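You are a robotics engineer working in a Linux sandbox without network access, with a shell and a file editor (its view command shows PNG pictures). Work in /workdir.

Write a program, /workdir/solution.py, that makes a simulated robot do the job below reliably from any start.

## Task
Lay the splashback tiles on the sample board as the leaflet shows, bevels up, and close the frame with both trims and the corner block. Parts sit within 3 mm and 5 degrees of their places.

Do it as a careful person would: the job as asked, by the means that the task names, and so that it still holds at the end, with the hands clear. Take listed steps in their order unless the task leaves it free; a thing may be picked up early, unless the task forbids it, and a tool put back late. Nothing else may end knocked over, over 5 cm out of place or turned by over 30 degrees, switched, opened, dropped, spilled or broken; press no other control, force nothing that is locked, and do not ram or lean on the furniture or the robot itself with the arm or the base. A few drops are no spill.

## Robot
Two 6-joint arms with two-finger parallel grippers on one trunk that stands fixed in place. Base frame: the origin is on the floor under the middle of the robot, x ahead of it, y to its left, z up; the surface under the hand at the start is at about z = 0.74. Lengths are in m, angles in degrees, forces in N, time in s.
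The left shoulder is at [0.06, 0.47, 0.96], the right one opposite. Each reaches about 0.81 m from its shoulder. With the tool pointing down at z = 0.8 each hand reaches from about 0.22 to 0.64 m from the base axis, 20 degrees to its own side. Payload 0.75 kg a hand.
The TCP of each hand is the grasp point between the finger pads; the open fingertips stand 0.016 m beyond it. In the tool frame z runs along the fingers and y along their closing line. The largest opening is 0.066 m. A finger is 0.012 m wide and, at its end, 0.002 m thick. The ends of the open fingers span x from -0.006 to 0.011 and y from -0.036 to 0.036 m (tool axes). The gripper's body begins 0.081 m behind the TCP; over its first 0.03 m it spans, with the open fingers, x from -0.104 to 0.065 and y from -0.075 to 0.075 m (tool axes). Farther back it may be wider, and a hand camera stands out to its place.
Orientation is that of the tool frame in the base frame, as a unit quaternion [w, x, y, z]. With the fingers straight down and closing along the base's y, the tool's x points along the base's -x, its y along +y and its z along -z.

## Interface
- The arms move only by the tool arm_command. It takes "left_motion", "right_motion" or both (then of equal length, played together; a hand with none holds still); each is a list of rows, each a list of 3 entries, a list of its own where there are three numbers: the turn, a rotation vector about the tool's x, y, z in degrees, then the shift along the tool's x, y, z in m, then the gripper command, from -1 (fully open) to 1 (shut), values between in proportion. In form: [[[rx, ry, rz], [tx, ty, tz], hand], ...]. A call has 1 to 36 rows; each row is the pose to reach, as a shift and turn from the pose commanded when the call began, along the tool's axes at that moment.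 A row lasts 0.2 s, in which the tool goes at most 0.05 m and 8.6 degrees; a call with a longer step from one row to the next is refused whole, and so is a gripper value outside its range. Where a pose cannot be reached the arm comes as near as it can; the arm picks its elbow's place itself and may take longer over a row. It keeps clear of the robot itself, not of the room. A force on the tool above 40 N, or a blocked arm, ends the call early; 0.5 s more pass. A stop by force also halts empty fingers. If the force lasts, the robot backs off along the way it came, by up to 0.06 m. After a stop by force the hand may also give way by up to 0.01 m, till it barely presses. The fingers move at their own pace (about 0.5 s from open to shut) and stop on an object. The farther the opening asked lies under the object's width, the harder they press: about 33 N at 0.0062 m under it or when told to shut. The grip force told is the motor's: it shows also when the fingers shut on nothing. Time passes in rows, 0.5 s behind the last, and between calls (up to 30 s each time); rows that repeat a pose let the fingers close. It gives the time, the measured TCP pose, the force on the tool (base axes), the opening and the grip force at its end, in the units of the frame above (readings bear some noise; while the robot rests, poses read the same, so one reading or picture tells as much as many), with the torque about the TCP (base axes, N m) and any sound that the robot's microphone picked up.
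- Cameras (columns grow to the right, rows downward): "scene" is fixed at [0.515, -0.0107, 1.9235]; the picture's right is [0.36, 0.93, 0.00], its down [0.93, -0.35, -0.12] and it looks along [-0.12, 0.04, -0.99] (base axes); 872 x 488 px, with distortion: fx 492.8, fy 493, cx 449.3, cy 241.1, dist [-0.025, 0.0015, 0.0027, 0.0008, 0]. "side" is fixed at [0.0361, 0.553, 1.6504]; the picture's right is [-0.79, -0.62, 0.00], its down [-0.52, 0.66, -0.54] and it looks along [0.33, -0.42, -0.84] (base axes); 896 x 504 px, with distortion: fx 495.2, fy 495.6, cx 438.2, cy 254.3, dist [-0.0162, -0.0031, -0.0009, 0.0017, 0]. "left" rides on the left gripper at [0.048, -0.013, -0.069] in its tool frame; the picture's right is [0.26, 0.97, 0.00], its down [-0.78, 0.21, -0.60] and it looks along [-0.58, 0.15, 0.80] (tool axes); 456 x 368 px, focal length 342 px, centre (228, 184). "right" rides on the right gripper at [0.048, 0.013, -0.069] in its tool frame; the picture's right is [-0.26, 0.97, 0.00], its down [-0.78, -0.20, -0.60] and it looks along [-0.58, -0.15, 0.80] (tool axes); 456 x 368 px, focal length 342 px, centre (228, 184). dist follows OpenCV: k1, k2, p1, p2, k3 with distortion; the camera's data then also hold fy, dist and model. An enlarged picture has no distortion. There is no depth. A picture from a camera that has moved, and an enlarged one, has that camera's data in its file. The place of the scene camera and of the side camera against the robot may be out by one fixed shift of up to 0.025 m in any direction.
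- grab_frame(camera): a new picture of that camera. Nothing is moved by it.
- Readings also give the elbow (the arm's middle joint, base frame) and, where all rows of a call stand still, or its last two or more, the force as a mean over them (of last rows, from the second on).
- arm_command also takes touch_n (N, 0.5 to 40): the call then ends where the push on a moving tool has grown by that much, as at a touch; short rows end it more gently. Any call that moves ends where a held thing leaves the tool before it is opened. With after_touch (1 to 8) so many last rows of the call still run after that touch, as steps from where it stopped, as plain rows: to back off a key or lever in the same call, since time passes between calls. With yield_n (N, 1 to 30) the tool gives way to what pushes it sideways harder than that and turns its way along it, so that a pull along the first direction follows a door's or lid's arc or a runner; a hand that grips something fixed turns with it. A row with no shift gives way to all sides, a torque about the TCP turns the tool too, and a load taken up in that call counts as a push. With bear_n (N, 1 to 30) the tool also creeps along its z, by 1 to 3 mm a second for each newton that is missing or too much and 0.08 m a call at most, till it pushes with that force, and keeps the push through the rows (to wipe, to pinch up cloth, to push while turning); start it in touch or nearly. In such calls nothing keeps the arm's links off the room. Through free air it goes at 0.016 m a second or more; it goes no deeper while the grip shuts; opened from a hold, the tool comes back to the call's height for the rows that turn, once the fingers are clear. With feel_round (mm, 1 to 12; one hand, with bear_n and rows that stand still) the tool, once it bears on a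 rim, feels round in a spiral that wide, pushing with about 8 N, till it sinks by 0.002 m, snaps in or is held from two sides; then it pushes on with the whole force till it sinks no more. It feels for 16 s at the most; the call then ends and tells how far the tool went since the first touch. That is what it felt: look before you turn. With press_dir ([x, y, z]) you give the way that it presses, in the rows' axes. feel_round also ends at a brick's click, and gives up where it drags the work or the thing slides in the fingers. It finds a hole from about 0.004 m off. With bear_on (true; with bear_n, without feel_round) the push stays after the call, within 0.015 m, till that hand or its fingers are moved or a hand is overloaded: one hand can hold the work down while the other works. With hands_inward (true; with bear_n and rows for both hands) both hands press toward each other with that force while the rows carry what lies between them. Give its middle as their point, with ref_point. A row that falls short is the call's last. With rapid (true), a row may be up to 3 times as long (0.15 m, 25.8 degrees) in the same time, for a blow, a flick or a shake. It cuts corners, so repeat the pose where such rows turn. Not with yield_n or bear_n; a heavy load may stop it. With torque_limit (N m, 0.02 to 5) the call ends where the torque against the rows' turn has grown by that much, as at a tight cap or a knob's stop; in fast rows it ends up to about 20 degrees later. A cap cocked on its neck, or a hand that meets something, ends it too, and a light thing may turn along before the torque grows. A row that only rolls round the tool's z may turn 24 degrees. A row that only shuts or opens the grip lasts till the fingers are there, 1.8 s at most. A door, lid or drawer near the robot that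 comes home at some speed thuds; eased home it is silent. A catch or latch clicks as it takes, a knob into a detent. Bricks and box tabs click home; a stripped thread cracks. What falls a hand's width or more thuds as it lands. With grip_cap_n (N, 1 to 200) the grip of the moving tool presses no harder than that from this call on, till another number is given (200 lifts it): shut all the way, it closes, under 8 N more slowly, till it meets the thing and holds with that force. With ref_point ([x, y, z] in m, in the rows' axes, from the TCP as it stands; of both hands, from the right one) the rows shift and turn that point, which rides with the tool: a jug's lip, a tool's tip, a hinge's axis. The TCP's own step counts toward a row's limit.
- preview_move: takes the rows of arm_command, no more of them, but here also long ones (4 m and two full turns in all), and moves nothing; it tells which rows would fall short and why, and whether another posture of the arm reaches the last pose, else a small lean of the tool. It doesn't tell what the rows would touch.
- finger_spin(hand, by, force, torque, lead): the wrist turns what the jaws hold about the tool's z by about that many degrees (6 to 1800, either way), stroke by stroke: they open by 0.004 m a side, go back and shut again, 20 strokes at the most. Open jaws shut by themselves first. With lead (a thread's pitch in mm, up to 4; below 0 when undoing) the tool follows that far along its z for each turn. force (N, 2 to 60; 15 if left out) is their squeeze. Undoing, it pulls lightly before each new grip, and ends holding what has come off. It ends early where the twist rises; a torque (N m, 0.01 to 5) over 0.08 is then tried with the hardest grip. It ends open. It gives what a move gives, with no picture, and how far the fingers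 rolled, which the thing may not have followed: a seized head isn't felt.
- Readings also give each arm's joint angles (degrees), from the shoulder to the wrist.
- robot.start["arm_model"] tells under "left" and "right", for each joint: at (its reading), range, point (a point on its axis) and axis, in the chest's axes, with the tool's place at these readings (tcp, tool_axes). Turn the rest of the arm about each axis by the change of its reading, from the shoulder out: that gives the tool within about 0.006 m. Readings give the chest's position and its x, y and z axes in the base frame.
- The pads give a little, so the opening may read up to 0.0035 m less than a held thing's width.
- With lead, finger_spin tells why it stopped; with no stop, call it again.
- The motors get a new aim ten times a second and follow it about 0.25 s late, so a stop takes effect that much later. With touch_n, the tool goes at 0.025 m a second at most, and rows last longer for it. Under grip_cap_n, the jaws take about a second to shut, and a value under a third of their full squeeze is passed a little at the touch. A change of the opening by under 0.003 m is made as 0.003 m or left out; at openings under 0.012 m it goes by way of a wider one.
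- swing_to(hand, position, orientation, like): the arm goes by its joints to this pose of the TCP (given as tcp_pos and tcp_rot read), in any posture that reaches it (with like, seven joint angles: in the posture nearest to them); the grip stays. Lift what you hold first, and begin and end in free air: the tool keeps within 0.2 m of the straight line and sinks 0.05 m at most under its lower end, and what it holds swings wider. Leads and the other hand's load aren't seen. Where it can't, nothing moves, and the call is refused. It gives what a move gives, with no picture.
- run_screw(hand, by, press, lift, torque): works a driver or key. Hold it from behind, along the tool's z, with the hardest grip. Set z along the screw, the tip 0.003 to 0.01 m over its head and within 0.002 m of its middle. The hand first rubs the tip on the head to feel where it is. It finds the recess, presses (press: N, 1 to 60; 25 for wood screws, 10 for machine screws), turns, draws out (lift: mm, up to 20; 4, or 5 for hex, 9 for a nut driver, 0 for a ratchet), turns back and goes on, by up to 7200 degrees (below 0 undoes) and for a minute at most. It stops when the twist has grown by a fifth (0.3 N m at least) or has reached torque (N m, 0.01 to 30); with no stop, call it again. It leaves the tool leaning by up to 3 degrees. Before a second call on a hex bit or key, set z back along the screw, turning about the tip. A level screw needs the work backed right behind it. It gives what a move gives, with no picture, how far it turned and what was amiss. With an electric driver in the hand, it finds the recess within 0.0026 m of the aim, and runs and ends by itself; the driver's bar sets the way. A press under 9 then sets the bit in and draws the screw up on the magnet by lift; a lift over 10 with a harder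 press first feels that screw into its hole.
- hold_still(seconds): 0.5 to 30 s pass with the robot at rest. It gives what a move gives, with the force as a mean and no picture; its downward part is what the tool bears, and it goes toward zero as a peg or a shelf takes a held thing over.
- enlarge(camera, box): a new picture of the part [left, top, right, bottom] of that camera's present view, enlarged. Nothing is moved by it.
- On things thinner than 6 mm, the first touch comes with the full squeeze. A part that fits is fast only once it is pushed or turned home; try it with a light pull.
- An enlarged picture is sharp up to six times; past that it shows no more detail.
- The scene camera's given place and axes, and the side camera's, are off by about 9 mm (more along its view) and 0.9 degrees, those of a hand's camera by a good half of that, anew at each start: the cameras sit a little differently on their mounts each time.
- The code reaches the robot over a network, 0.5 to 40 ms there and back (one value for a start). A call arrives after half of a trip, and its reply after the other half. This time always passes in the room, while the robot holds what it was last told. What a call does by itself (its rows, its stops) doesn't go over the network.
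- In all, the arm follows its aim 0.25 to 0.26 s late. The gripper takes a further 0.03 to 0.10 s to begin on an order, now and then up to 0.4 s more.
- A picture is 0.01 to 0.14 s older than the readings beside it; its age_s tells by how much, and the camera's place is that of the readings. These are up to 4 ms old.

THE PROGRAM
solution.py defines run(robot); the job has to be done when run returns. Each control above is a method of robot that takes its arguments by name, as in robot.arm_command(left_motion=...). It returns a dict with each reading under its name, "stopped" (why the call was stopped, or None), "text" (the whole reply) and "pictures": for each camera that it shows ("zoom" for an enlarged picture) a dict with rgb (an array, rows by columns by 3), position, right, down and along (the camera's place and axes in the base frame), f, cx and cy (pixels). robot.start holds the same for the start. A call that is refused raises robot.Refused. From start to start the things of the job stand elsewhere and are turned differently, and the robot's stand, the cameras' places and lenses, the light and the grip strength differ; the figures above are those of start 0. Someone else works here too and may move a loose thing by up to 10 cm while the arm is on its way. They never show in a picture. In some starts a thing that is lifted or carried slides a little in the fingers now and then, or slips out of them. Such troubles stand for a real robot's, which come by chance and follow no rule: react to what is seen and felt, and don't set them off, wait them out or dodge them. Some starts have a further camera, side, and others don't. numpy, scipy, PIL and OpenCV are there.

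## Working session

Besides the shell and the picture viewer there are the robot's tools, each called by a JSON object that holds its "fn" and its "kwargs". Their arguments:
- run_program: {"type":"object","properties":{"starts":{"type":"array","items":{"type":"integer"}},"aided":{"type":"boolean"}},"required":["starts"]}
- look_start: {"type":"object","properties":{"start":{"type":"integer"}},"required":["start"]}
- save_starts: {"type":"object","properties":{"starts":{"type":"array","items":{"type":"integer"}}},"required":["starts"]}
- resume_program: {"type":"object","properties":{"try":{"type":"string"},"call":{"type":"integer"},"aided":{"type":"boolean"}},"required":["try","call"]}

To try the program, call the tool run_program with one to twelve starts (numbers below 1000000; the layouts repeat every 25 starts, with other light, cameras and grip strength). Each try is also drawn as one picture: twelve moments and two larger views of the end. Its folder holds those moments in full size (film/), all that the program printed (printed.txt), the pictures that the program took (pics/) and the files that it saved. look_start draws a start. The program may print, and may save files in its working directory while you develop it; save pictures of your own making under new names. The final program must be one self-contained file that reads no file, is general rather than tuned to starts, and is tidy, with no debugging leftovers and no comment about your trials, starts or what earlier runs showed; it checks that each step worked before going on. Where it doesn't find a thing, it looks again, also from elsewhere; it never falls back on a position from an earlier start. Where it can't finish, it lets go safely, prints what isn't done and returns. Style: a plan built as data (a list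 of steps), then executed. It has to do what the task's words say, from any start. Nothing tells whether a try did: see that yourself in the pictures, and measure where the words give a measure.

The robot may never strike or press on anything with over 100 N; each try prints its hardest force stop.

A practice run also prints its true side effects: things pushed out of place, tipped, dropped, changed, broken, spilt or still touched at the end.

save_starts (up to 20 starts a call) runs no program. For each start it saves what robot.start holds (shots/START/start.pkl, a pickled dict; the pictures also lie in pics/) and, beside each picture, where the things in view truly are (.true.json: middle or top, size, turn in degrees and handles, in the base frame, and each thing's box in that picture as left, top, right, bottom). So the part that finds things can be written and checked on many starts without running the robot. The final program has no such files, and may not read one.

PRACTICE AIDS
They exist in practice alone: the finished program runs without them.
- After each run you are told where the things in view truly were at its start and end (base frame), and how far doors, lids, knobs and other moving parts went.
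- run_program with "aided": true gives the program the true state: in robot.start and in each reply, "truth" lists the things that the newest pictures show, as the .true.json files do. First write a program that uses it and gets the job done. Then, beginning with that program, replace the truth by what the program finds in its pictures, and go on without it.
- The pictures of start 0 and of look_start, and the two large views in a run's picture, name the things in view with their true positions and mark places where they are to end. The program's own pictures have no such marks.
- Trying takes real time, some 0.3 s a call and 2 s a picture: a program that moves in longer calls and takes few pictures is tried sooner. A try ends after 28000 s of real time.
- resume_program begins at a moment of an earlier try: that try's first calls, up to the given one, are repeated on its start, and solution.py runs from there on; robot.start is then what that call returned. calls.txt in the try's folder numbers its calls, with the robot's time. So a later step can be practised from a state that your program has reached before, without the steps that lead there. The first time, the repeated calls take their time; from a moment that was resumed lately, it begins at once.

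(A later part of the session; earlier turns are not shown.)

```bash
cd /workdir && cat src/a_base.py src/b_shapes.py src/c_fit.py
```

```text
"""Lays the splashback sample: four rows of tiles, then the corner block and both trims."""
import itertools
from dataclasses import dataclass, replace
from functools import cached_property

import cv2
import numpy as np
from scipy.linalg import block_diag
from scipy.optimize import linprog
from scipy.spatial.transform import Rotation

MM = 1e-3
DEG = np.pi / 180
TABLE_Z = 0.74
UP = np.array([0.0, 0.0, 1.0])


# ---------------------------------------------------------------- geometry

def turn(vector):
    return cv2.Rodrigues(np.asarray(vector, float))[0]


def turn_vector(rotation):
    return Rotation.from_matrix(rotation).as_rotvec()


def rot_x(a):
    c, s = np.cos(a), np.sin(a)
    return np.array([[1, 0, 0], [0, c, -s], [0, s, c]])


def rot_y(a):
    c, s = np.cos(a), np.sin(a)
    return np.array([[c, 0, s], [0, 1, 0], [-s, 0, c]])


def rot_z(a):
    c, s = np.cos(a), np.sin(a)
    return np.array([[c, -s, 0], [s, c, 0], [0, 0, 1]])


def frame(rotation=None, place=(0, 0, 0)):
    pose = np.eye(4)
    if rotation is not None:
        pose[:3, :3] = rotation
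    pose[:3, 3] = place
    return pose


def flat(x, y, z, yaw=0.0):
    return frame(rot_z(yaw), (x, y, z))


def inverse(pose):
    return frame(pose[:3, :3].T, -pose[:3, :3].T @ pose[:3, 3])


def apply(pose, points):
    return np.asarray(points) @ pose[:3, :3].T + pose[:3, 3]


def shifted(pose, shift):
    return frame(pose[:3, :3], pose[:3, 3] + shift)


def nudged(pose, step):
    """The pose moved by step: a shift, then a turn about its own origin, both in outer axes."""
    return frame(turn(step[3:]) @ pose[:3, :3], pose[:3, 3] + step[:3])


def difference(pose, origin):
    """The step that nudges origin to pose."""
    return np.r_[pose[:3, 3] - origin[:3, 3], turn_vector(pose[:3, :3] @ origin[:3, :3].T)]


def rates(function, values):
    """How the pose that the function gives changes with each of the values."""
    pose = function(values)
    return np.array([difference(function(values + step), pose) / 1e-6 for step in np.eye(len(values)) * 1e-6]).T


def yaw_of(pose):
    return np.arctan2(pose[1, 0], pose[0, 0])


def wrap(angle, period=2 * np.pi):
    return (angle + period / 2) % period - period / 2


def unit(vector):
    return vector / (np.linalg.norm(vector, axis=-1, keepdims=True) + 1e-12)


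def heading(angle):
    return np.array([np.cos(angle), np.sin(angle), 0.0])


def lattice(xs, ys, zs):
    return list(itertools.product(np.linspace(*xs), np.linspace(*ys), np.linspace(*zs)))


def spread(shift, height, tilt, yaw):
    """Standard deviations of a step, from millimetres and degrees."""
    return np.array([shift * MM, shift * MM, height * MM, tilt * DEG, tilt * DEG, yaw * DEG])


# ---------------------------------------------------------------- the things of the job

# Tints as log(red / green), log(green / blue) under white light.
TINTS = {"wood": (0.20, 0.36), "neutral": (0.0, -0.02), "green": (-0.75, 0.30),
         "blue": (-0.28, -0.22), "oak": (0.34, 0.37), "brass": (0.08, 0.55)}


class Prism:
    """An upright convex solid whose top edge may be bevelled; stations line its sides."""

    def __init__(self, corners, bottom, top, tint, bevel=(0.0, 0.0), pitch=3 * MM):
        corners = np.asarray(corners, float)
        sides = np.roll(corners, -1, 0) - corners
        width, drop = bevel
        self.corners, self.bottom, self.top, self.tint = corners, bottom, top, tint
        normals, offsets = [UP, -UP], [top, -bottom]
        points, along, outward = [], [], []
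        for corner, side in zip(corners, sides):
            length = np.linalg.norm(side)
            tangent = np.r_[side / length, 0.0]
            out = np.cross(tangent, UP)
            start = np.r_[corner, 0.0]
            normals.append(out)
            offsets.append(out @ start)
            if width:
                slope = unit(out * drop + UP * width)
                normals.append(slope)
                offsets.append(slope @ (start + UP * (top - drop)))
            margin = min(length / 2, max(width, 1.5 * MM))
            for t in np.linspace(margin, length - margin, 1 + int((length - 2 * margin) / pitch)):
                foot = start + tangent * t
                crease = foot - out * width + UP * top if width else np.full(3, np.nan)
                points.append([foot + UP * bottom, foot + UP * (top - drop), crease])
                along.append(tangent)
                outward.append(out)
        self.normals, self.offsets = np.array(normals), np.array(offsets)
        self.points, self.along, self.outward = map(np.array, (points, along, outward))
        self.middle = np.r_[corners.mean(0), (bottom + top) / 2]
        self.radius = np.linalg.norm(np.c_[corners, np.full(len(corners), top)] - self.middle, axis=1).max()

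    def depth(self, points):
        """How far each point lies inside; negative outside."""
        return (self.offsets - points @ self.normals.T).min(-1)


def rectangle(x, y, length, width):
    return np.array([(-1, -1), (1, -1), (1, 1), (-1, 1)]) * (length / 2, width / 2) + (x, y)


def circle(x, y, radius, sides=8):
    angles = (np.arange(sides) + 0.5) * 2 * np.pi / sides
    return np.c_[np.cos(angles), np.sin(angles)] * radius / np.cos(np.pi / sides) + (x, y)


@dataclass(eq=False)
class Shape:
    """A thing's solids in its own frame: origin under its middle, x along its length."""
    solids: list
    size: tuple
    holes: tuple = ()

    @property
    def period(self):
        return np.pi if self.size[0] > self.size[1] else np.pi / 2

    @property
    def turns(self):
        return [flat(0, 0, 0, yaw) for yaw in np.arange(0, 6.2, self.period)]

    @property
    def corners(self):
        return np.c_[self.solids[0].corners, np.zeros(4)]

    @cached_property
    def sole(self):
        """Points all over its underside, closer together than a pin is wide."""
        xs, ys = (np.linspace(-side / 2, side / 2, int(side / (4 * MM)) + 2) for side in self.size[:2])
        return np.array(list(itertools.product(xs, ys, [4 * MM])))


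def tile_shape(length, tint):
    size = (length, TILE_WIDTH, TILE_HEIGHT)
    return Shape([Prism(rectangle(0, 0, *size[:2]), 0, TILE_HEIGHT, tint, BEVEL)], size)


def trim_shape(length, width, tint, holes):
    solids = [Prism(rectangle(0, 0, length, width), 0, TRIM_HEIGHT, tint)]
    solids += [Prism(circle(x, 0, HOLE_RADIUS), TRIM_HEIGHT, TRIM_HEIGHT + 0.05 * MM, "hole")
               for x in holes]
    return Shape(solids, (length, width, TRIM_HEIGHT), holes)


def toppled_shape(shape):
    """A trim or the block on its side, with its holes level."""
    length, height, width = shape.size
    return Shape([Prism(rectangle(0, 0, length, width), 0, height, shape.solids[0].tint)], (length, width, height))


def board_shape():
    """Origin: on the table under the inner corner of the two fixed trims; x away, y left."""
    w, top = TRIM_WIDTH, SLAB + 13.1 * MM

    def box(near, far, right, left):
        return np.array([(near, right), (far, right), (far, left), (near, left)]) * MM

    solids = [Prism(box(-216.9, 15.9, -315.5, 15.9), 0, SLAB, "blue"),
              Prism(box(0.2, 15.8, -313.4, 15.8), SLAB, top, "oak"),
              Prism(box(-214.6, -0.8, 0.2, 15.8), SLAB, top, "oak")]
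    solids += [Prism(circle(x, y, PIN_RADIUS), SLAB, SLAB + PIN_HEIGHT, "brass", PIN_TIP)
               for x, y in PINS]
    solids += [Prism(circle(x, y, SCREW_RADIUS), top, top + 0.5 * MM, "neutral") for x, y in SCREWS]
    return Shape(solids, (DEPTH + 2 * w, SPAN + 2 * w, top))


def leaflet_shape():
    """The sheet on its stand, as a wedge: x away, y up, z to the right."""
    side = [(0, 0), (STAND_DEPTH, 0), SHEET_HEIGHT * SHEET_UP[::2]]
    return Shape([Prism(side, -SHEET_WIDTH / 2, SHEET_WIDTH / 2, "neutral")], (STAND_DEPTH, SHEET_HEIGHT, SHEET_WIDTH))


TILE_LENGTH, TILE_WIDTH, TILE_HEIGHT = 98.6 * MM, 49.15 * MM, 9.5 * MM
BEVEL = (6 * MM, 2.3 * MM)
TRIM_WIDTH, TRIM_HEIGHT, HOLE_RADIUS = 16 * MM, 13.4 * MM, 3.7 * MM
DEPTH, SPAN, SLAB = 199 * MM, 297.8 * MM, 11.6 * MM
PIN_RADIUS, PIN_HEIGHT, PIN_TIP = 2.9 * MM, 12 * MM, (1.3 * MM, 1.5 * MM)
LONG_HOLE, SHORT_HOLE = 110 * MM, 70 * MM
SCREW_RADIUS = 4 * MM
NEAR_LINE, RIGHT_LINE = -DEPTH - TRIM_WIDTH / 2, -SPAN - TRIM_WIDTH / 2
PINS = [(NEAR_LINE, RIGHT_LINE)] + [(NEAR_LINE, -SPAN / 2 + s * LONG_HOLE) for s in (-1, 1)] \
    + [(-DEPTH / 2 + s * SHORT_HOLE, RIGHT_LINE) for s in (-1, 1)]
SHEET_WIDTH, SHEET_HEIGHT, SHEET_LEAN, STAND_DEPTH = 0.42, 0.302, 30 * DEG, 0.195
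SHEET_UP = np.array([np.sin(SHEET_LEAN), 0, np.cos(SHEET_LEAN)])
SCREWS = np.array([(8, 8), (8, -148.9), (8, -297.8), (-199, 8)]) * MM
SHAPES = {"black tile": tile_shape(TILE_LENGTH, "neutral"),
          "grey tile": tile_shape(TILE_LENGTH, "neutral"),
          "green tile": tile_shape(TILE_LENGTH, "green"),
          "half tile": tile_shape(TILE_WIDTH, "neutral"),
          "long trim": trim_shape(296.5 * MM, TRIM_WIDTH, "oak", (-LONG_HOLE, LONG_HOLE)),
          "short trim": trim_shape(197.4 * MM, TRIM_WIDTH, "oak", (-SHORT_HOLE, SHORT_HOLE)),
          "corner block": trim_shape(15.5 * MM, 15.5 * MM, "brass", (0.0,)),
          "board": board_shape(),
          "leaflet": leaflet_shape()}
TOPPLED = {kind: toppled_shape(shape) for kind, shape in SHAPES.items() if shape.holes}


@dataclass(eq=False)
class Thing:
    kind: str
    pose: np.ndarray
    toppled: bool = False

    @property
    def shape(self):
        return (TOPPLED if self.toppled else SHAPES)[self.kind]

    @property
    def place(self):
        return self.pose[:3, 3]


# ---------------------------------------------------------------- fitting models to pictures

class View:
    """An undistorted picture, the pixels of it that are of use, and screens that may hide the work."""

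    def __init__(self, picture):
        self.rgb = picture["rgb"].astype(np.float32)
        self.f, self.centre = picture["f"], np.array([picture["cx"], picture["cy"]]) - 0.5
        axes = np.array([picture[name] for name in ("right", "down", "along")], float).T
        self.given = frame(Rotation.from_matrix(axes).as_matrix(), picture["position"])
        self.clear, self.screens = np.ones(self.rgb.shape[:2], np.uint8), []

    def project(self, camera, points):
        local = (points - camera[:3, 3]) @ camera[:3, :3]
        return self.centre + self.f * local[..., :2] / np.maximum(local[..., 2:], 1e-3)

    def rays(self, camera, pixels):
        local = np.c_[(pixels - self.centre) / self.f, np.ones(len(pixels))]
        return unit(local @ camera[:3, :3].T)

    def hide(self, camera, points):
        outline = cv2.convexHull(np.clip(self.project(camera, points), -2e4, 2e4).astype(np.int32))
        cv2.fillConvexPoly(self.clear, outline, 0)

    def sample(self, pixels, image=None):
        """Values of the image at pixels (rows by columns by 2); zero outside it."""
        image = self.rgb if image is None else image
        return cv2.remap(image, pixels.astype(np.float32), None, cv2.INTER_LINEAR)

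    def shows(self, pixels):
        if pixels.size == 0:
            return np.zeros(pixels.shape[:-1], bool)
        pixels = np.nan_to_num(pixels, nan=-9.0)
        return self.sample(pixels.reshape(-1, 1, 2), self.clear).reshape(pixels.shape[:-1]) > 0


def tint_of(rgb):
    logs = np.log(rgb + 6.0)
    return logs[..., :2] - logs[..., 1:]


def cast(eye, rays, things, inset=0.0):
    """Distance to the first solid along each ray, and that solid's tint."""
    distance = np.full(len(rays), np.inf)
    tints = np.tile(TINTS["wood"], (len(rays), 1))
    for thing in things:
        origin = (eye - thing.place) @ thing.pose[:3, :3]
        local = rays @ thing.pose[:3, :3]
        for solid in thing.shape.solids:
            if solid.tint == "hole":
                continue
            to_middle = solid.middle - origin
            near = np.flatnonzero(to_middle @ to_middle - (local @ to_middle) ** 2 < solid.radius ** 2)
            rate = local[near] @ solid.normals.T
            at = (solid.offsets - inset - solid.normals @ origin) / np.where(rate == 0, 1e-12, rate)
            enter = np.where(rate < 0, at, -np.inf).max(1)
            leave = np.where(rate >= 0, at, np.inf).min(1)
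            hit = (enter < leave) & (enter > 0) & (enter < distance[near])
            distance[near[hit]] = enter[hit]
            tints[near[hit]] = TINTS[solid.tint]
    return distance, tints


@dataclass
class Edges:
    """Model points, each with the pixel and the normal of the picture edge found for it.

    A seam, or a side seen against its own tint, may show no edge; all other points are firm.
    """
    view: View
    owner: np.ndarray
    end: np.ndarray
    local: np.ndarray
    pixel: np.ndarray
    normal: np.ndarray
    weight: np.ndarray
    firm: np.ndarray


def find_edges(view, camera, things, reach):
    """Seeks every visible side of the things within reach pixels of where it is expected.

    A side shows up to three parallel lines (foot, shoulder, top of the bevel), which are sought
    together, and only where the tint changes across them as the model says it should.
    """
    solids = [(i, thing, solid) for i, thing in enumerate(things) for solid in thing.shape.solids]
    owner = np.concatenate([np.full(len(s.points), i) for i, _, s in solids])
    end = np.concatenate([np.abs(s.outward[:, 0]) > 0.5 for _, _, s in solids])
    local = np.concatenate([s.points for _, _, s in solids])
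    points = np.concatenate([apply(t.pose, s.points) for _, t, s in solids])
    along = np.concatenate([s.along @ t.pose[:3, :3].T for _, t, s in solids])
    inside = np.concatenate([np.tile(TINTS.get(s.tint, (np.nan, np.nan)), (len(s.points), 1))
                             for _, _, s in solids])
    eye = camera[:3, 3]
    pixels = view.project(camera, points)
    keep = view.shows(pixels[:, 1]) & ((points[:, 1] - eye) @ camera[:3, 2] > 0.03)
    owner, end, local, points, along, inside, pixels = (
        a[keep] for a in (owner, end, local, points, along, inside, pixels))
    rays = np.nan_to_num(points - eye).reshape(-1, 3)
    first, _ = cast(eye, unit(rays), things + view.screens, 0.3 * MM)
    seen = (first > np.linalg.norm(rays, axis=1)).reshape(-1, 3) & ~np.isnan(points[..., 0])
    keep = seen[:, 1]
    owner, end, local, points, along, inside, pixels, seen = (
        a[keep] for a in (owner, end, local, points, along, inside, pixels, seen))
    pixel = pixels[:, 1]
    if len(pixel) == 0:
        return Edges(view, owner, end, local[:, 1], pixel, pixel, np.zeros(0), end)
    tangent = unit(view.project(camera, points[:, 1] + along * MM) - pixel)
    normal = np.c_[-tangent[:, 1], tangent[:, 0]]
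    lines = np.where(seen, np.nan_to_num(((pixels - pixel[:, None]) * normal[:, None]).sum(-1)), 0)
    seen &= np.abs(lines) < 30
    lines = np.where(seen, lines, 0)
    outer = np.maximum(lines[:, 0], 0) + 2.5
    past = view.rays(camera, pixel + normal * outer[:, None])
    distance, outside = cast(eye, past, things + view.screens)
    abutting = eye[2] + past[:, 2] * distance > points[:, 0, 2] + 3 * MM

    pad = int(np.abs(lines).max()) + 6
    steps = np.arange(-reach - pad, reach + pad + 0.1, 0.5)
    track = pixel[:, None] + normal[:, None] * steps[None, :, None]
    profile = sum(view.sample(track + t * tangent[:, None]) for t in (-1.5, -0.5, 0.5, 1.5)) / 4
    free = view.sample(track, view.clear.astype(np.float32))
    slope = np.zeros(track.shape[:2], np.float32)
    slope[:, 2:-2] = np.linalg.norm(profile[:, 4:] - profile[:, :-4], axis=-1)
    slope = cv2.GaussianBlur(slope, (5, 1), 1.0) / (profile.mean((1, 2))[:, None] + 30)
    strength = np.sqrt(slope + 0.02) - np.sqrt(0.02)
    shifts = np.arange(-reach, reach + 0.1, 0.5)
    rows = np.tile(np.arange(len(pixel))[:, None], (1, len(shifts)))

    def at(image, offset):
        return view.sample(np.dstack([(shifts + offset[:, None] - steps[0]) * 2, rows]), image)

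    score = sum(at(strength, lines[:, k]) * seen[:, k:k + 1] for k in range(3))
    within, beyond = at(profile, np.full(len(pixel), -2.0)), at(profile, outer)
    step = np.nan_to_num(outside - inside)
    size = np.linalg.norm(step, axis=1)[:, None]
    change = tint_of(beyond) - tint_of(within)
    share = (change * step[:, None]).sum(-1) / (size ** 2 + 1e-9)
    agreement = np.where(size > 0.1, np.clip((share - 0.15) / 0.4, 0, 1), 0.5)
    darker = np.log((beyond.sum(-1) + 20) / (within.sum(-1) + 20))
    agreement = np.where(np.isnan(inside[:, :1]), np.clip(darker / 0.4, 0, 1), agreement)
    score *= agreement * (at(free, np.full(len(pixel), -3.0)) > 0.99) * (at(free, outer + 1) > 0.99)
    best = np.argmax(score * np.exp(-0.5 * (shifts / reach) ** 2), 1)
    index = np.arange(len(best))
    left, peak, right = (score[index, np.clip(best + k, 0, len(shifts) - 1)] for k in (-1, 0, 1))
    fine = 0.5 * (left - right) / np.minimum(left - 2 * peak + right, -1e-6)
    shift = shifts[best] + 0.5 * np.clip(fine, -1, 1)
    weight = np.clip((peak - 0.08) / 0.3, 0, 1) * (best > 0) * (best < len(shifts) - 1)
    firm = (size[:, 0] > 0.1) & ~abutting | np.isnan(inside[:, 0])
    return Edges(view, owner, end, local[:, 1], pixel + normal * shift[:, None], normal, weight, firm)


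@dataclass
class Fit:
    """For each thing, its stations [long sides, ends]: those in sight, those that tell, those on an edge."""
    camera: np.ndarray
    covariance: np.ndarray
    sighted: dict
    stations: dict
    matched: dict

    def share(self, *things):
        """The part of the things' visible outlines that lies on edges of the picture."""
        return sum(self.matched[t].sum() for t in things) / max(sum(self.stations[t].sum() for t in things), 1)

    def confirms(self, thing, least=10):
        stations, matched = self.stations[thing], self.matched[thing]
        return matched.sum() >= max(least, 0.5 * self.sighted[thing].sum()) and self.share(thing) > 0.6 \
            and (matched >= 0.5 * stations - 1).all()

    def refutes(self, thing):
        return self.stations[thing].sum() >= 20 and self.share(thing) < 0.35


def fit(views, camera, covariance, things, doubts, reaches=(8, 4, 2), start=None, carried=False):
    """Adjusts the camera, and the things that have a doubt (in their own axes), to the views' edges.

    If the last thing is carried along with the camera, its doubt is that of its place in the hand.
    """
    free = [thing for thing in things if thing in doubts]
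    priors = [camera] + [thing.pose for thing in free]
    axes = [block_diag(t.pose[:3, :3], t.pose[:3, :3]) / doubts[t] for t in free]
    information = block_diag(np.linalg.inv(covariance), *(a @ a.T for a in axes))
    if carried:
        link = np.eye(len(information))
        link[-6:, :6] = -rates(lambda step: nudged(camera, step) @ inverse(camera) @ priors[-1], np.zeros(6))
        information = link.T @ information @ link
    column = np.array([6 + 6 * free.index(t) if t in free else -1 for t in things])
    camera = camera if start is None else start
    for reach in reaches:
        found = [find_edges(view, camera, things, reach) for view in views]
        for scale in (reach, reach / 2, reach / 3, reach / 3):
            now = [camera] + [thing.pose for thing in free]
            matrix = information.copy()
            pull = -information @ np.concatenate([difference(a, b) for a, b in zip(now, priors)])
            poses = np.array([thing.pose for thing in things])
            counts = np.zeros((3, len(things), 2))
            for edges in found:
                view, owner = edges.view, edges.owner
                arm = np.einsum("nij,nj->ni", poses[owner, :3, :3], edges.local)
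                points = arm + poses[owner, :3, 3]
                seen = (points - camera[:3, 3]) @ camera[:3, :3]
                miss = ((view.project(camera, points) - edges.pixel) * edges.normal).sum(1)
                rate = np.c_[edges.normal, -(edges.normal * seen[:, :2]).sum(1) / seen[:, 2]]
                rate = rate * view.f / seen[:, 2:] @ camera[:3, :3].T
                jacobian = np.zeros((len(miss), len(pull)))
                jacobian[:, :6] = -np.c_[rate, np.cross(points - camera[:3, 3], rate)]
                moving = np.flatnonzero(column[owner] >= 0)
                jacobian[moving[:, None], column[owner[moving], None] + np.arange(6)] = \
                    np.c_[rate, np.cross(arm, rate)][moving]
                weight = edges.weight * (edges.firm | (edges.weight > 0.45))
                weight /= (1 + (miss / scale) ** 2) ** 2 * max(scale, 1.0) ** 2
                matrix += jacobian.T @ (jacobian * weight[:, None])
                pull -= jacobian.T @ (weight * miss)
                hit = (edges.weight > 0.15) & (np.abs(miss) < np.maximum(1.2, 0.45 * MM * view.f / seen[:, 2]))
                for count, counted in zip(counts, (True, edges.firm | hit, hit)):
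                    np.add.at(count, (owner, edges.end.astype(int)), counted)
            step = np.linalg.solve(matrix, pull).reshape(-1, 6)
            camera = nudged(camera, step[0])
            for thing, own in zip(free, step[1:]):
                thing.pose = nudged(thing.pose, own)
    return Fit(camera, np.linalg.inv(matrix)[:6, :6], *(dict(zip(things, count)) for count in counts))


def align_roughly(view, camera, things, step=5, margin=14):
    """The camera, turned so that the tints of the model lie best on those of the picture."""
    height, width = (n // step for n in view.clear.shape)
    columns, rows = (np.arange(-margin, n + margin) * step + (step - 1) / 2 for n in (width, height))
    pixels = np.dstack(np.meshgrid(columns, rows))
    _, tints = cast(camera[:3, 3], view.rays(camera, pixels.reshape(-1, 2)), things + view.screens)
    model = cv2.GaussianBlur(np.float32(tints.reshape(pixels.shape)), (0, 0), 1.0)
    inner = pixels[margin:-margin, margin:-margin]
    seen = tint_of(view.sample(inner, cv2.blur(view.rgb, (step, step))))
    score = cv2.matchTemplate(model, seen, cv2.TM_CCOEFF_NORMED, mask=np.float32(view.shows(inner)))
    row, column = np.unravel_index(np.argmax(np.nan_to_num(score, nan=-1, posinf=-1, neginf=-1)), score.shape)
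    right, down = (np.array([column, row]) - margin) * step / view.f * 0.9
    return camera @ frame(turn([-down, right, 0]))
```

```bash
cd /workdir && cat src/d1_find.py src/d2_room.py
```

```text
# ---------------------------------------------------------------- finding things on the table

CELL, MAP_Z = 2 * MM, TABLE_Z + 9 * MM


class TableMap:
    """The views laid flat on the table: rows run along x, columns along y."""

    def __init__(self, views, camera, low, high):
        self.low = np.array(low, float)
        xs, ys = (np.arange(a, b, CELL / 2) + CELL / 4 for a, b in zip(low, high))
        xs, ys = xs[:len(xs) // 2 * 2], ys[:len(ys) // 2 * 2]
        grid = np.dstack(np.meshgrid(xs, ys, indexing="ij") + (np.full((len(xs), len(ys)), MAP_Z),))
        rgb, known = np.zeros(grid.shape, np.float32), np.zeros(grid.shape[:2], np.float32)
        for view in sorted(views, key=lambda v: v.f):
            pixels = view.project(camera, grid)
            covered = view.sample(pixels, view.clear.astype(np.float32)) > 0.999
            rgb[covered], known[covered] = view.sample(pixels)[covered], 1
        self.rgb, known = (cv2.resize(a, None, fx=0.5, fy=0.5, interpolation=cv2.INTER_AREA) for a in (rgb, known))
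        self.known = known > 0.99
        self.tint = tint_of(self.rgb)
        warm = self.known & (self.tint.sum(-1) > np.percentile(self.tint.sum(-1)[self.known], 50)) \
            & (self.tint[..., 0] > 0)
        self.tint += np.float32(TINTS["wood"]) - np.median(self.tint[warm], 0)

    def point(self, cell):
        return self.low + (np.array(cell) + 0.5) * CELL

    def cells(self, points):
        return (np.asarray(points)[..., :2] - self.low) / CELL - 0.5

    def likeness(self, tint):
        """1 where the map has this tint, 0 where it is wood or unknown."""
        red, yellow = np.moveaxis(self.tint - np.float32(TINTS["wood"]), -1, 0)
        value = {"neutral": np.minimum(-(red + yellow) / 0.3, (red + 0.42) / 0.1),
                 "green": np.minimum((-red - 0.25) / 0.15, (yellow + 0.45) / 0.1),
                 "blue": np.minimum(-red / 0.3, (-yellow - 0.35) / 0.15),
                 "oak": (red - 0.3 * yellow) / 0.14,
                 "brass": np.minimum((yellow - 1.8 * red) / 0.3, np.minimum(yellow + 0.15, red + 0.35) / 0.1)}[tint]
        return np.clip(value, 0, 1) * self.known

    def search(self, tint, size, yaws, count=1):
        """The best places (score, x, y, yaw) of a rectangle of this tint, set off from around it."""
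        likeness = self.likeness(tint).astype(np.float32)
        half = int(np.hypot(*size[:2]) / 2 / CELL) + 6
        offsets = np.dstack(np.mgrid[-half:half + 1, -half:half + 1]) * CELL
        best, best_yaw = np.full(likeness.shape, -1.0, np.float32), np.zeros(likeness.shape)
        for yaw in yaws:
            out = (np.abs(offsets @ rot_z(yaw)[:2, :2]) - np.array(size[:2]) / 2).max(-1)
            core, ring = out < -1 * MM, (out > 2 * MM) & (out < 8 * MM)
            score = cv2.filter2D(likeness, -1, np.float32(core / core.sum() - ring / ring.sum()),
                                 borderType=cv2.BORDER_REPLICATE)
            best_yaw[score > best] = yaw
            best = np.maximum(best, score)
        places = []
        for _ in range(count):
            cell = np.unravel_index(np.argmax(best), best.shape)
            places.append((float(best[cell]), *self.point(cell), best_yaw[cell]))
            outline = rectangle(0, 0, *np.add(size[:2], size[1] * 0.8))
            self.paint(best, flat(*places[-1][1:3], 0, best_yaw[cell]), outline, -1)
        return places

    def paint(self, image, pose, outline, value):
        corners = apply(pose, np.c_[outline, np.zeros(len(outline))])
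        cv2.fillConvexPoly(image, np.int32(np.round(self.cells(corners)[:, ::-1])), value)

    def blank_unchanged(self, before):
        """Paints as bare wood all that looks as it did before."""
        change = cv2.blur(np.log((self.rgb + 20) / (before + 20)) * self.known[..., None], (2, 2))
        changed = cv2.morphologyEx(np.uint8(np.abs(change).max(-1) > 0.08), cv2.MORPH_CLOSE, np.ones((19, 19)))
        self.tint[changed == 0] = TINTS["wood"]

    def blank(self, pose, solid):
        """Paints a solid that is accounted for as bare wood."""
        middle = solid.corners.mean(0)
        self.paint(self.tint, pose, solid.corners + np.sign(solid.corners - middle) * 2 * MM, TINTS["wood"])


# ---------------------------------------------------------------- the room, by the scene camera

WORK_AREA = np.array([(0.17, -0.72), (0.95, 0.68)])
SCENE_FOCUS = 1500
STOCK = {"black tile": 5, "grey tile": 4, "green tile": 1, "half tile": 4,
         "long trim": 1, "short trim": 1, "corner block": 1}
LYING, ASKEW = spread(6, 0.01, 0.01, 4), spread(6, 5, 6, 5)
KNOWN = np.diag(spread(0.01, 0.01, 0.001, 0.001) ** 2)


class Trouble(Exception):
    """Something is not as planned; the room has to be looked at again."""


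def near_misses(pose, shape):
    """The pose, and others near it from which a fit may begin."""
    swing = min(25 * DEG, 8 * MM / shape.size[0])
    return [pose @ flat(along * MM, across * MM, 0, turned * swing) for along, across, turned
            in ((0, 0, 0), (0, 0, 1), (0, 0, -1), (0, -4, 0), (0, 4, 0), (-6, 0, 0), (6, 0, 0))]


def overlap(part, other):
    """The least level shift that takes a part out of another thing, pins apart."""
    points, shift = apply(inverse(other.pose) @ part.pose, part.shape.sole), np.zeros(3)
    for solid in other.shape.solids[:3]:
        sides = solid.normals[:, 2] == 0
        depths = solid.offsets[sides] - points[solid.depth(points) > 0] @ solid.normals[sides].T - 0.3 * MM
        depths = depths.max(0, initial=0)
        shift += solid.normals[sides][np.argmin(depths)] * depths.min()
    return other.pose[:3, :3] @ shift * (1, 1, 0)


def clashes(part, other):
    """Whether a part would have to lie in another thing, or be that very thing."""
    return np.linalg.norm(overlap(part, other)) > 2.5 * MM \
        or other.kind != "board" and np.linalg.norm((other.place - part.place)[:2]) < 6 * MM


def sheet_outline(margin):
    """Points round the leaflet's sheet, in the frame of the middle of its foot."""
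    corners = rectangle(SHEET_HEIGHT / 2, 0, SHEET_HEIGHT + 2 * margin, SHEET_WIDTH + 2 * margin)
    points = np.vstack([np.linspace(a, b, 30, False) for a, b in zip(corners, np.roll(corners, -1, 0))])
    return points[:, :1] * SHEET_UP + points[:, 1:] * (0, 1, 0) + 4 * MM * UP


def find_leaflet(table, eye, board):
    """The pose of the leaflet that stands behind the board, by the outline of its paper."""
    paper = cv2.blur(np.float32(table.likeness("neutral")), (3, 3))
    feet = np.array([(x, y, 0) for x in np.arange(15, 130, 3) for y in np.arange(-300, 0, 4)]) * MM
    feet, best = apply(board.pose, feet), (-np.inf, None)
    for yaw in yaw_of(board.pose) + np.arange(-16, 17, 1.5) * DEG:
        rays = feet[:, None] + np.vstack([sheet_outline(-5 * MM), sheet_outline(5 * MM)]) @ rot_z(yaw).T - eye
        cells = np.float32(table.cells(eye + rays * (MAP_Z - eye[2]) / rays[..., 2:])[..., ::-1])
        inner, outer = np.split(cv2.remap(paper, cells, None, cv2.INTER_NEAREST), 2, 1)
        known = np.split(cv2.remap(np.uint8(table.known), cells, None, cv2.INTER_NEAREST), 2, 1)[1]
        score = ((inner - outer) * known).sum(1)
        best = max(best, (score.max(), flat(*feet[np.argmax(score)], yaw)), key=lambda pair: pair[0])
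    return best[1]


def lightness(views, camera, tile):
    """Brightness of a tile's faces against its surroundings; gloss only ever adds, so the darker ones count."""
    x, y = np.array(tile.shape.size[:2]) / 2 - BEVEL[0] / 2
    line, z = np.linspace(-0.8, 0.8, 12), TILE_HEIGHT - BEVEL[1] / 2
    faces = [[(t * x, s * y, z) for t in line] for s in (-1, 1)] + [[(s * x, t * y, z) for t in line] for s in (-1, 1)]
    faces.append([(t * x * 0.8, t * y * 0.8, TILE_HEIGHT) for t in line])
    view = max(views, key=lambda v: v.shows(v.project(camera, apply(tile.pose, faces))).sum())
    pixels = view.project(camera, apply(tile.pose, faces))
    shades = sorted(np.median(face[shown]) for face, shown in zip(view.sample(pixels).mean(-1), view.shows(pixels))
                    if shown.any())
    around = view.rgb[::4, ::4].reshape(-1, 3)
    wood = around[np.abs(tint_of(around) - TINTS["wood"]).max(1) < 0.15]
    return shades[len(shades) // 4] / np.median(wood.mean(1))


def find_hole(view, camera, pose):
    """The middle, in this pose's axes, of the dark disc in oak near its origin; None if it is hidden."""
    offsets = np.array(lattice((-14, 14, 113), (-4, 4, 33), (0, 0, 1))) * MM
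    ring = np.array([heading(angle) for angle in np.arange(16) * np.pi / 8])
    inner, outer, wood = (view.sample(view.project(camera, apply(pose, offsets[:, None] + ring * radius)))
                          for radius in HOLE_RADIUS + np.array([-0.7, 0.7, 1.8]) * MM)
    contrast = np.minimum(np.log((outer.sum(-1) + 20) / (inner.sum(-1) + 20)), 1) * (tint_of(wood)[..., 0] > 0.15)
    best = np.argmax(contrast.sum(1))
    return offsets[best, :2] if (contrast[best] > 0.25).sum() >= 13 else None


class Room:
    """The board, the leaflet and the parts, as far as they have been seen."""

    def __init__(self, robot):
        self.robot, self.whole = robot, View(robot.start["pictures"]["scene"])
        self.camera = self.whole.given
        self.board = self.leaflet = self.front = self.memory = None
        self.parts, self.stale = [], True

    @property
    def things(self):
        return [self.board] + self.parts

    def mask(self, view, camera):
        foot = np.array([(x, y, 0) for x in (0, STAND_DEPTH) for y in (-SHEET_WIDTH / 2, SHEET_WIDTH / 2)])
        points = apply(self.leaflet, np.vstack([sheet_outline(4 * MM), foot]))
        ahead = points[(points - camera[:3, 3]) @ camera[:3, 2] > 0.03]
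        if len(ahead) > 2:
            view.hide(camera, ahead)

    def photograph(self, low, high, focus=SCENE_FOCUS):
        """Enlarged views from the scene camera that together show this part of the table."""
        size = np.array(self.whole.clear.shape[::-1])
        box = size * max(self.whole.f / focus, 1 / 6)
        grid = [(x, y, TABLE_Z) for x in np.linspace(low[0], high[0], 30) for y in np.linspace(low[1], high[1], 50)]
        pixels = self.whole.project(self.camera, np.array(grid))
        pixels = np.clip(pixels[((pixels > -10) & (pixels < size + 10)).all(1)], 0, size)
        if len(pixels) == 0:
            return []
        first, last = pixels.min(0), pixels.max(0) - box
        counts = np.ceil(np.maximum(last - first, 0) / (0.9 * box)).astype(int) + 1
        lines = [np.linspace(a, b, n) if n > 1 else [(a + b) / 2] for a, b, n in zip(first, last, counts)]
        views = []
        for corner in np.clip(list(itertools.product(*lines)), 0, size - box):
            if (np.abs(pixels - corner - box / 2) < 0.45 * box).all(1).any():
                reply = self.robot.enlarge(camera="scene", box=[int(v) for v in (*corner, *(corner + box))])
                views.append(View(reply["pictures"]["zoom"]))
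        return views

    def find_board(self, views):
        table = TableMap(views, self.camera, *WORK_AREA)
        size = np.array([DEPTH, SPAN]) + TRIM_WIDTH
        _, x, y, yaw = table.search("blue", size, np.arange(-10, 11, 2) * DEG)[0]
        board = Thing("board", flat(x, y, TABLE_Z, yaw) @ flat(*size / 2, 0))
        found = fit(views, self.camera, np.diag(spread(10, 20, 1, 1) ** 2), [board], {board: LYING}, (10, 6, 3, 2, 2))
        if not found.confirms(board):
            raise Trouble("the board is not seen")
        self.board, self.camera = board, found.camera
        self.leaflet = find_leaflet(TableMap(views, self.camera, WORK_AREA[0], WORK_AREA[1] + (0.2, 0)),
                                    self.camera[:3, 3], board)

    def support(self, point):
        """The height of the table, or of the slab, under a point."""
        on_slab = self.board.shape.solids[0].depth(np.r_[apply(inverse(self.board.pose), point)[:2], SLAB / 2]) > 0
        return TABLE_Z + SLAB * on_slab

    def resting(self, part, things):
        """The pose in which the part comes to rest, about where it is, on the table and on these things."""
        shape, level = part.shape, flat(*part.place[:2], TABLE_Z, yaw_of(part.pose))
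        points = shape.sole * np.r_[1 - 5 * MM / np.array(shape.size[:2]), 0]
        for x in shape.holes:
            points = points[np.hypot(points[:, 0] - x, points[:, 1]) > HOLE_RADIUS + 1.5 * MM]
        eye = level[:3, 3] + 50 * UP
        rays = unit(apply(level, points) - eye)
        heights = np.maximum(50 + rays[:, 2] * cast(eye, rays, things)[0], 0)
        along, across, height = linprog([0, 0, 1], -(points + UP), -heights, bounds=(None, None)).x
        return level @ frame(rot_y(-np.arctan(along)) @ rot_x(np.arctan(across)), height * UP)

    def rests(self, part):
        """Whether the part lies flat on the table or the slab."""
        return np.abs(apply(part.pose, part.shape.corners)[:, 2] - self.support(part.place)).max() < 2.5 * MM

    @property
    def ceiling(self):
        """The height above which the hand and its load may travel."""
        return TABLE_Z + SLAB + TRIM_HEIGHT + 14 * MM

    def headroom(self, points):
        """How far the points stay from the leaflet."""
        local = apply(inverse(self.leaflet), points)
        return np.max([-local @ rot_y(SHEET_LEAN)[:, 0], np.abs(local[:, 1]) - SHEET_WIDTH / 2,
                       local[:, 2] - SHEET_HEIGHT * SHEET_UP[2]], 0).min() - 6 * MM

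    def clearance(self, points, level, skip=None):
        """How far the points stay from all that rises above this level."""
        gap = self.headroom(points) if points[:, 2].min() > level - 1.5 * MM else -np.inf
        points = points[points[:, 2] < level + 50 * MM]
        middle = points.mean(0)
        radius = np.linalg.norm(points - middle, axis=1).max() + 15 * MM
        for thing in self.things:
            origin = (middle - thing.place) @ thing.pose[:3, :3]
            for solid in thing.shape.solids if thing is not skip else ():
                if thing.place[2] + solid.top > level + 2 * MM \
                        and np.linalg.norm(origin - solid.middle) < radius + solid.radius:
                    gap = min(gap, -solid.depth((points - thing.place) @ thing.pose[:3, :3]).max())
        return gap

    def examine(self, views, camera, kind, start):
        """The part of this kind that lies about here, if the pictures bear it out; it rests on lower things."""
        shape = SHAPES[kind]
        views = [v for v in views if v.shows(v.project(camera, apply(start, shape.corners))).any()]
        others = [t for t in self.things if np.linalg.norm(t.place - start[:3, 3]) < 0.25 or t is self.board]
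        below = [t for t in others if t.place[2] < start[2, 3] - 2 * MM or t is self.board]
        postures = [(start, False)] + [(start @ turned, True) for turned in shape.turns[:len(shape.turns) // 2]
                                       if kind in TOPPLED]
        results = []
        for middle, toppled in postures if views else ():
            for pose in near_misses(middle, shape):
                part = Thing(kind, pose, toppled)
                for reaches in ((6, 3), (3, 2)):
                    part.pose = self.resting(part, below)
                    doubt = LYING if self.rests(part) else ASKEW
                    found = fit(views, camera, KNOWN, others + [part], {part: doubt}, reaches)
                afloat = np.abs(apply(part.pose - self.resting(part, below), part.shape.corners)[:, 2]).max() > 5 * MM
                if found.confirms(part) and not afloat and not any(clashes(part, other) for other in others):
                    merit = found.matched[part].sum() * found.share(part) * (1 if self.rests(part) else 0.85)
                    results.append((merit * (0.9 if results else 1), part))
                if found.share(part) > 0.9 or found.share(part) < 0.25 and not results:
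                    break
        return max(results, key=lambda pair: pair[0])[1] if results else None

    def missing(self, *kinds):
        return sum(STOCK[kind] for kind in kinds) - sum(part.kind in kinds for part in self.parts)

    def search(self, views, camera, before=None):
        """Adds the missing parts that can be seen: beside the known ones, or where it looked otherwise before."""
        table, settled = TableMap(views, camera, *WORK_AREA), []
        if before is not None:
            table.blank_unchanged(before)
            settled = list(self.parts)
        for solid in self.board.shape.solids[1:3]:
            table.blank(self.board.pose, solid)
        for kinds in (("grey tile", "black tile"), ("green tile",), ("half tile",),
                      ("long trim",), ("short trim",), ("corner block",)):
            if not self.missing(*kinds):
                continue
            for part in set(self.parts) - set(settled):
                table.blank(part.pose, part.shape.solids[0])
            shape, wanted = SHAPES[kinds[0]], [kind for kind in kinds if self.missing(kind) > 0]
            yaws = np.arange(0, shape.period, min(10 * DEG, 8 * MM / shape.size[0]))
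            for score, x, y, yaw in table.search(shape.solids[0].tint, shape.size, yaws, self.missing(*kinds) + 8):
                part = score > 0.3 and self.missing(*kinds) \
                    and self.examine(views, camera, wanted[0], flat(x, y, self.ceiling, yaw))
                if part:
                    part.kind = wanted[len(wanted) > 1 and int(lightness(views, camera, part) < 0.87)]
                    self.parts.append(part)

    def refine(self, trim):
        """Improves a held trim's pose by those of its holes that the arm does not hide."""
        rows, misses = [np.diag(1 / np.array([6 * MM, 0.5 * MM, 0.25 * DEG]))], [np.zeros(3)]
        for x in trim.shape.holes:
            mouth = trim.pose @ flat(x, 0, TRIM_HEIGHT)
            view, *_ = self.photograph(mouth[:2, 3] - 0.01, mouth[:2, 3] + 0.01, 2 * SCENE_FOCUS)
            offset = find_hole(view, self.camera, mouth)
            if offset is not None:
                rows.append(np.array([(1, 0, 0), (0, 1, x)]) / (0.3 * MM))
                misses.append(offset / (0.3 * MM))
        along, across, yaw = np.linalg.lstsq(np.vstack(rows), np.concatenate(misses), rcond=None)[0]
        trim.pose = trim.pose @ flat(along, across, 0, yaw)

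    def recheck(self, views):
        """Brings the parts that these views show up to date, drops those that are gone, and parts any that overlap."""
        def shown(part):
            corners = apply(part.pose, part.shape.corners)
            return np.any([view.shows(view.project(self.camera, corners)) for view in views], 0).mean() > 0.7

        parts = list(filter(shown, self.parts))
        found = fit(views, self.camera, KNOWN, self.things, dict.fromkeys(parts, LYING), (5, 3, 2))
        for part in sorted(parts, key=found.share):
            if (found.share(part) < 0.9 or not self.rests(part)) and found.stations[part].sum() >= 10:
                self.parts.remove(part)
                better = self.examine(views, self.camera, part.kind, part.pose)
                self.parts += [better or part] if better or found.confirms(part) else []
        for part, other in 4 * list(itertools.permutations(self.things, 2)):
            if part in parts:
                part.pose = shifted(part.pose, overlap(part, other) / 2)

    def survey(self, points=None):
        """Looks at the table round these points, or at all of it, and seeks what is missing."""
        views = self.photograph(*WORK_AREA if points is None else (points.min(0), points.max(0)))
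        first, count = self.board is None, len(self.parts)
        if first:
            self.find_board(views)
        for view in views:
            self.mask(view, self.camera)
        if self.missing(*STOCK) and not first:
            self.search(views, self.camera, self.memory)
        self.recheck(views)
        if self.missing(*STOCK):
            self.search(views, self.camera)
        self.stale = points is not None and (self.stale or len(self.parts) < count)
        table = TableMap(views, self.camera, *WORK_AREA)
        if first:
            self.camera = fit(views, self.camera, np.diag(spread(1, 10, 0.7, 0.01) ** 2), self.things,
                              dict.fromkeys(self.things, LYING), (4, 2, 2)).camera
            self.front = min(apply(t.pose, t.shape.corners)[:, 0].min() for t in self.things)
            self.memory = TableMap(views, self.camera, *WORK_AREA).rgb
        elif not self.missing(*STOCK):
            self.memory[table.known] = table.rgb[table.known]
        return views
```

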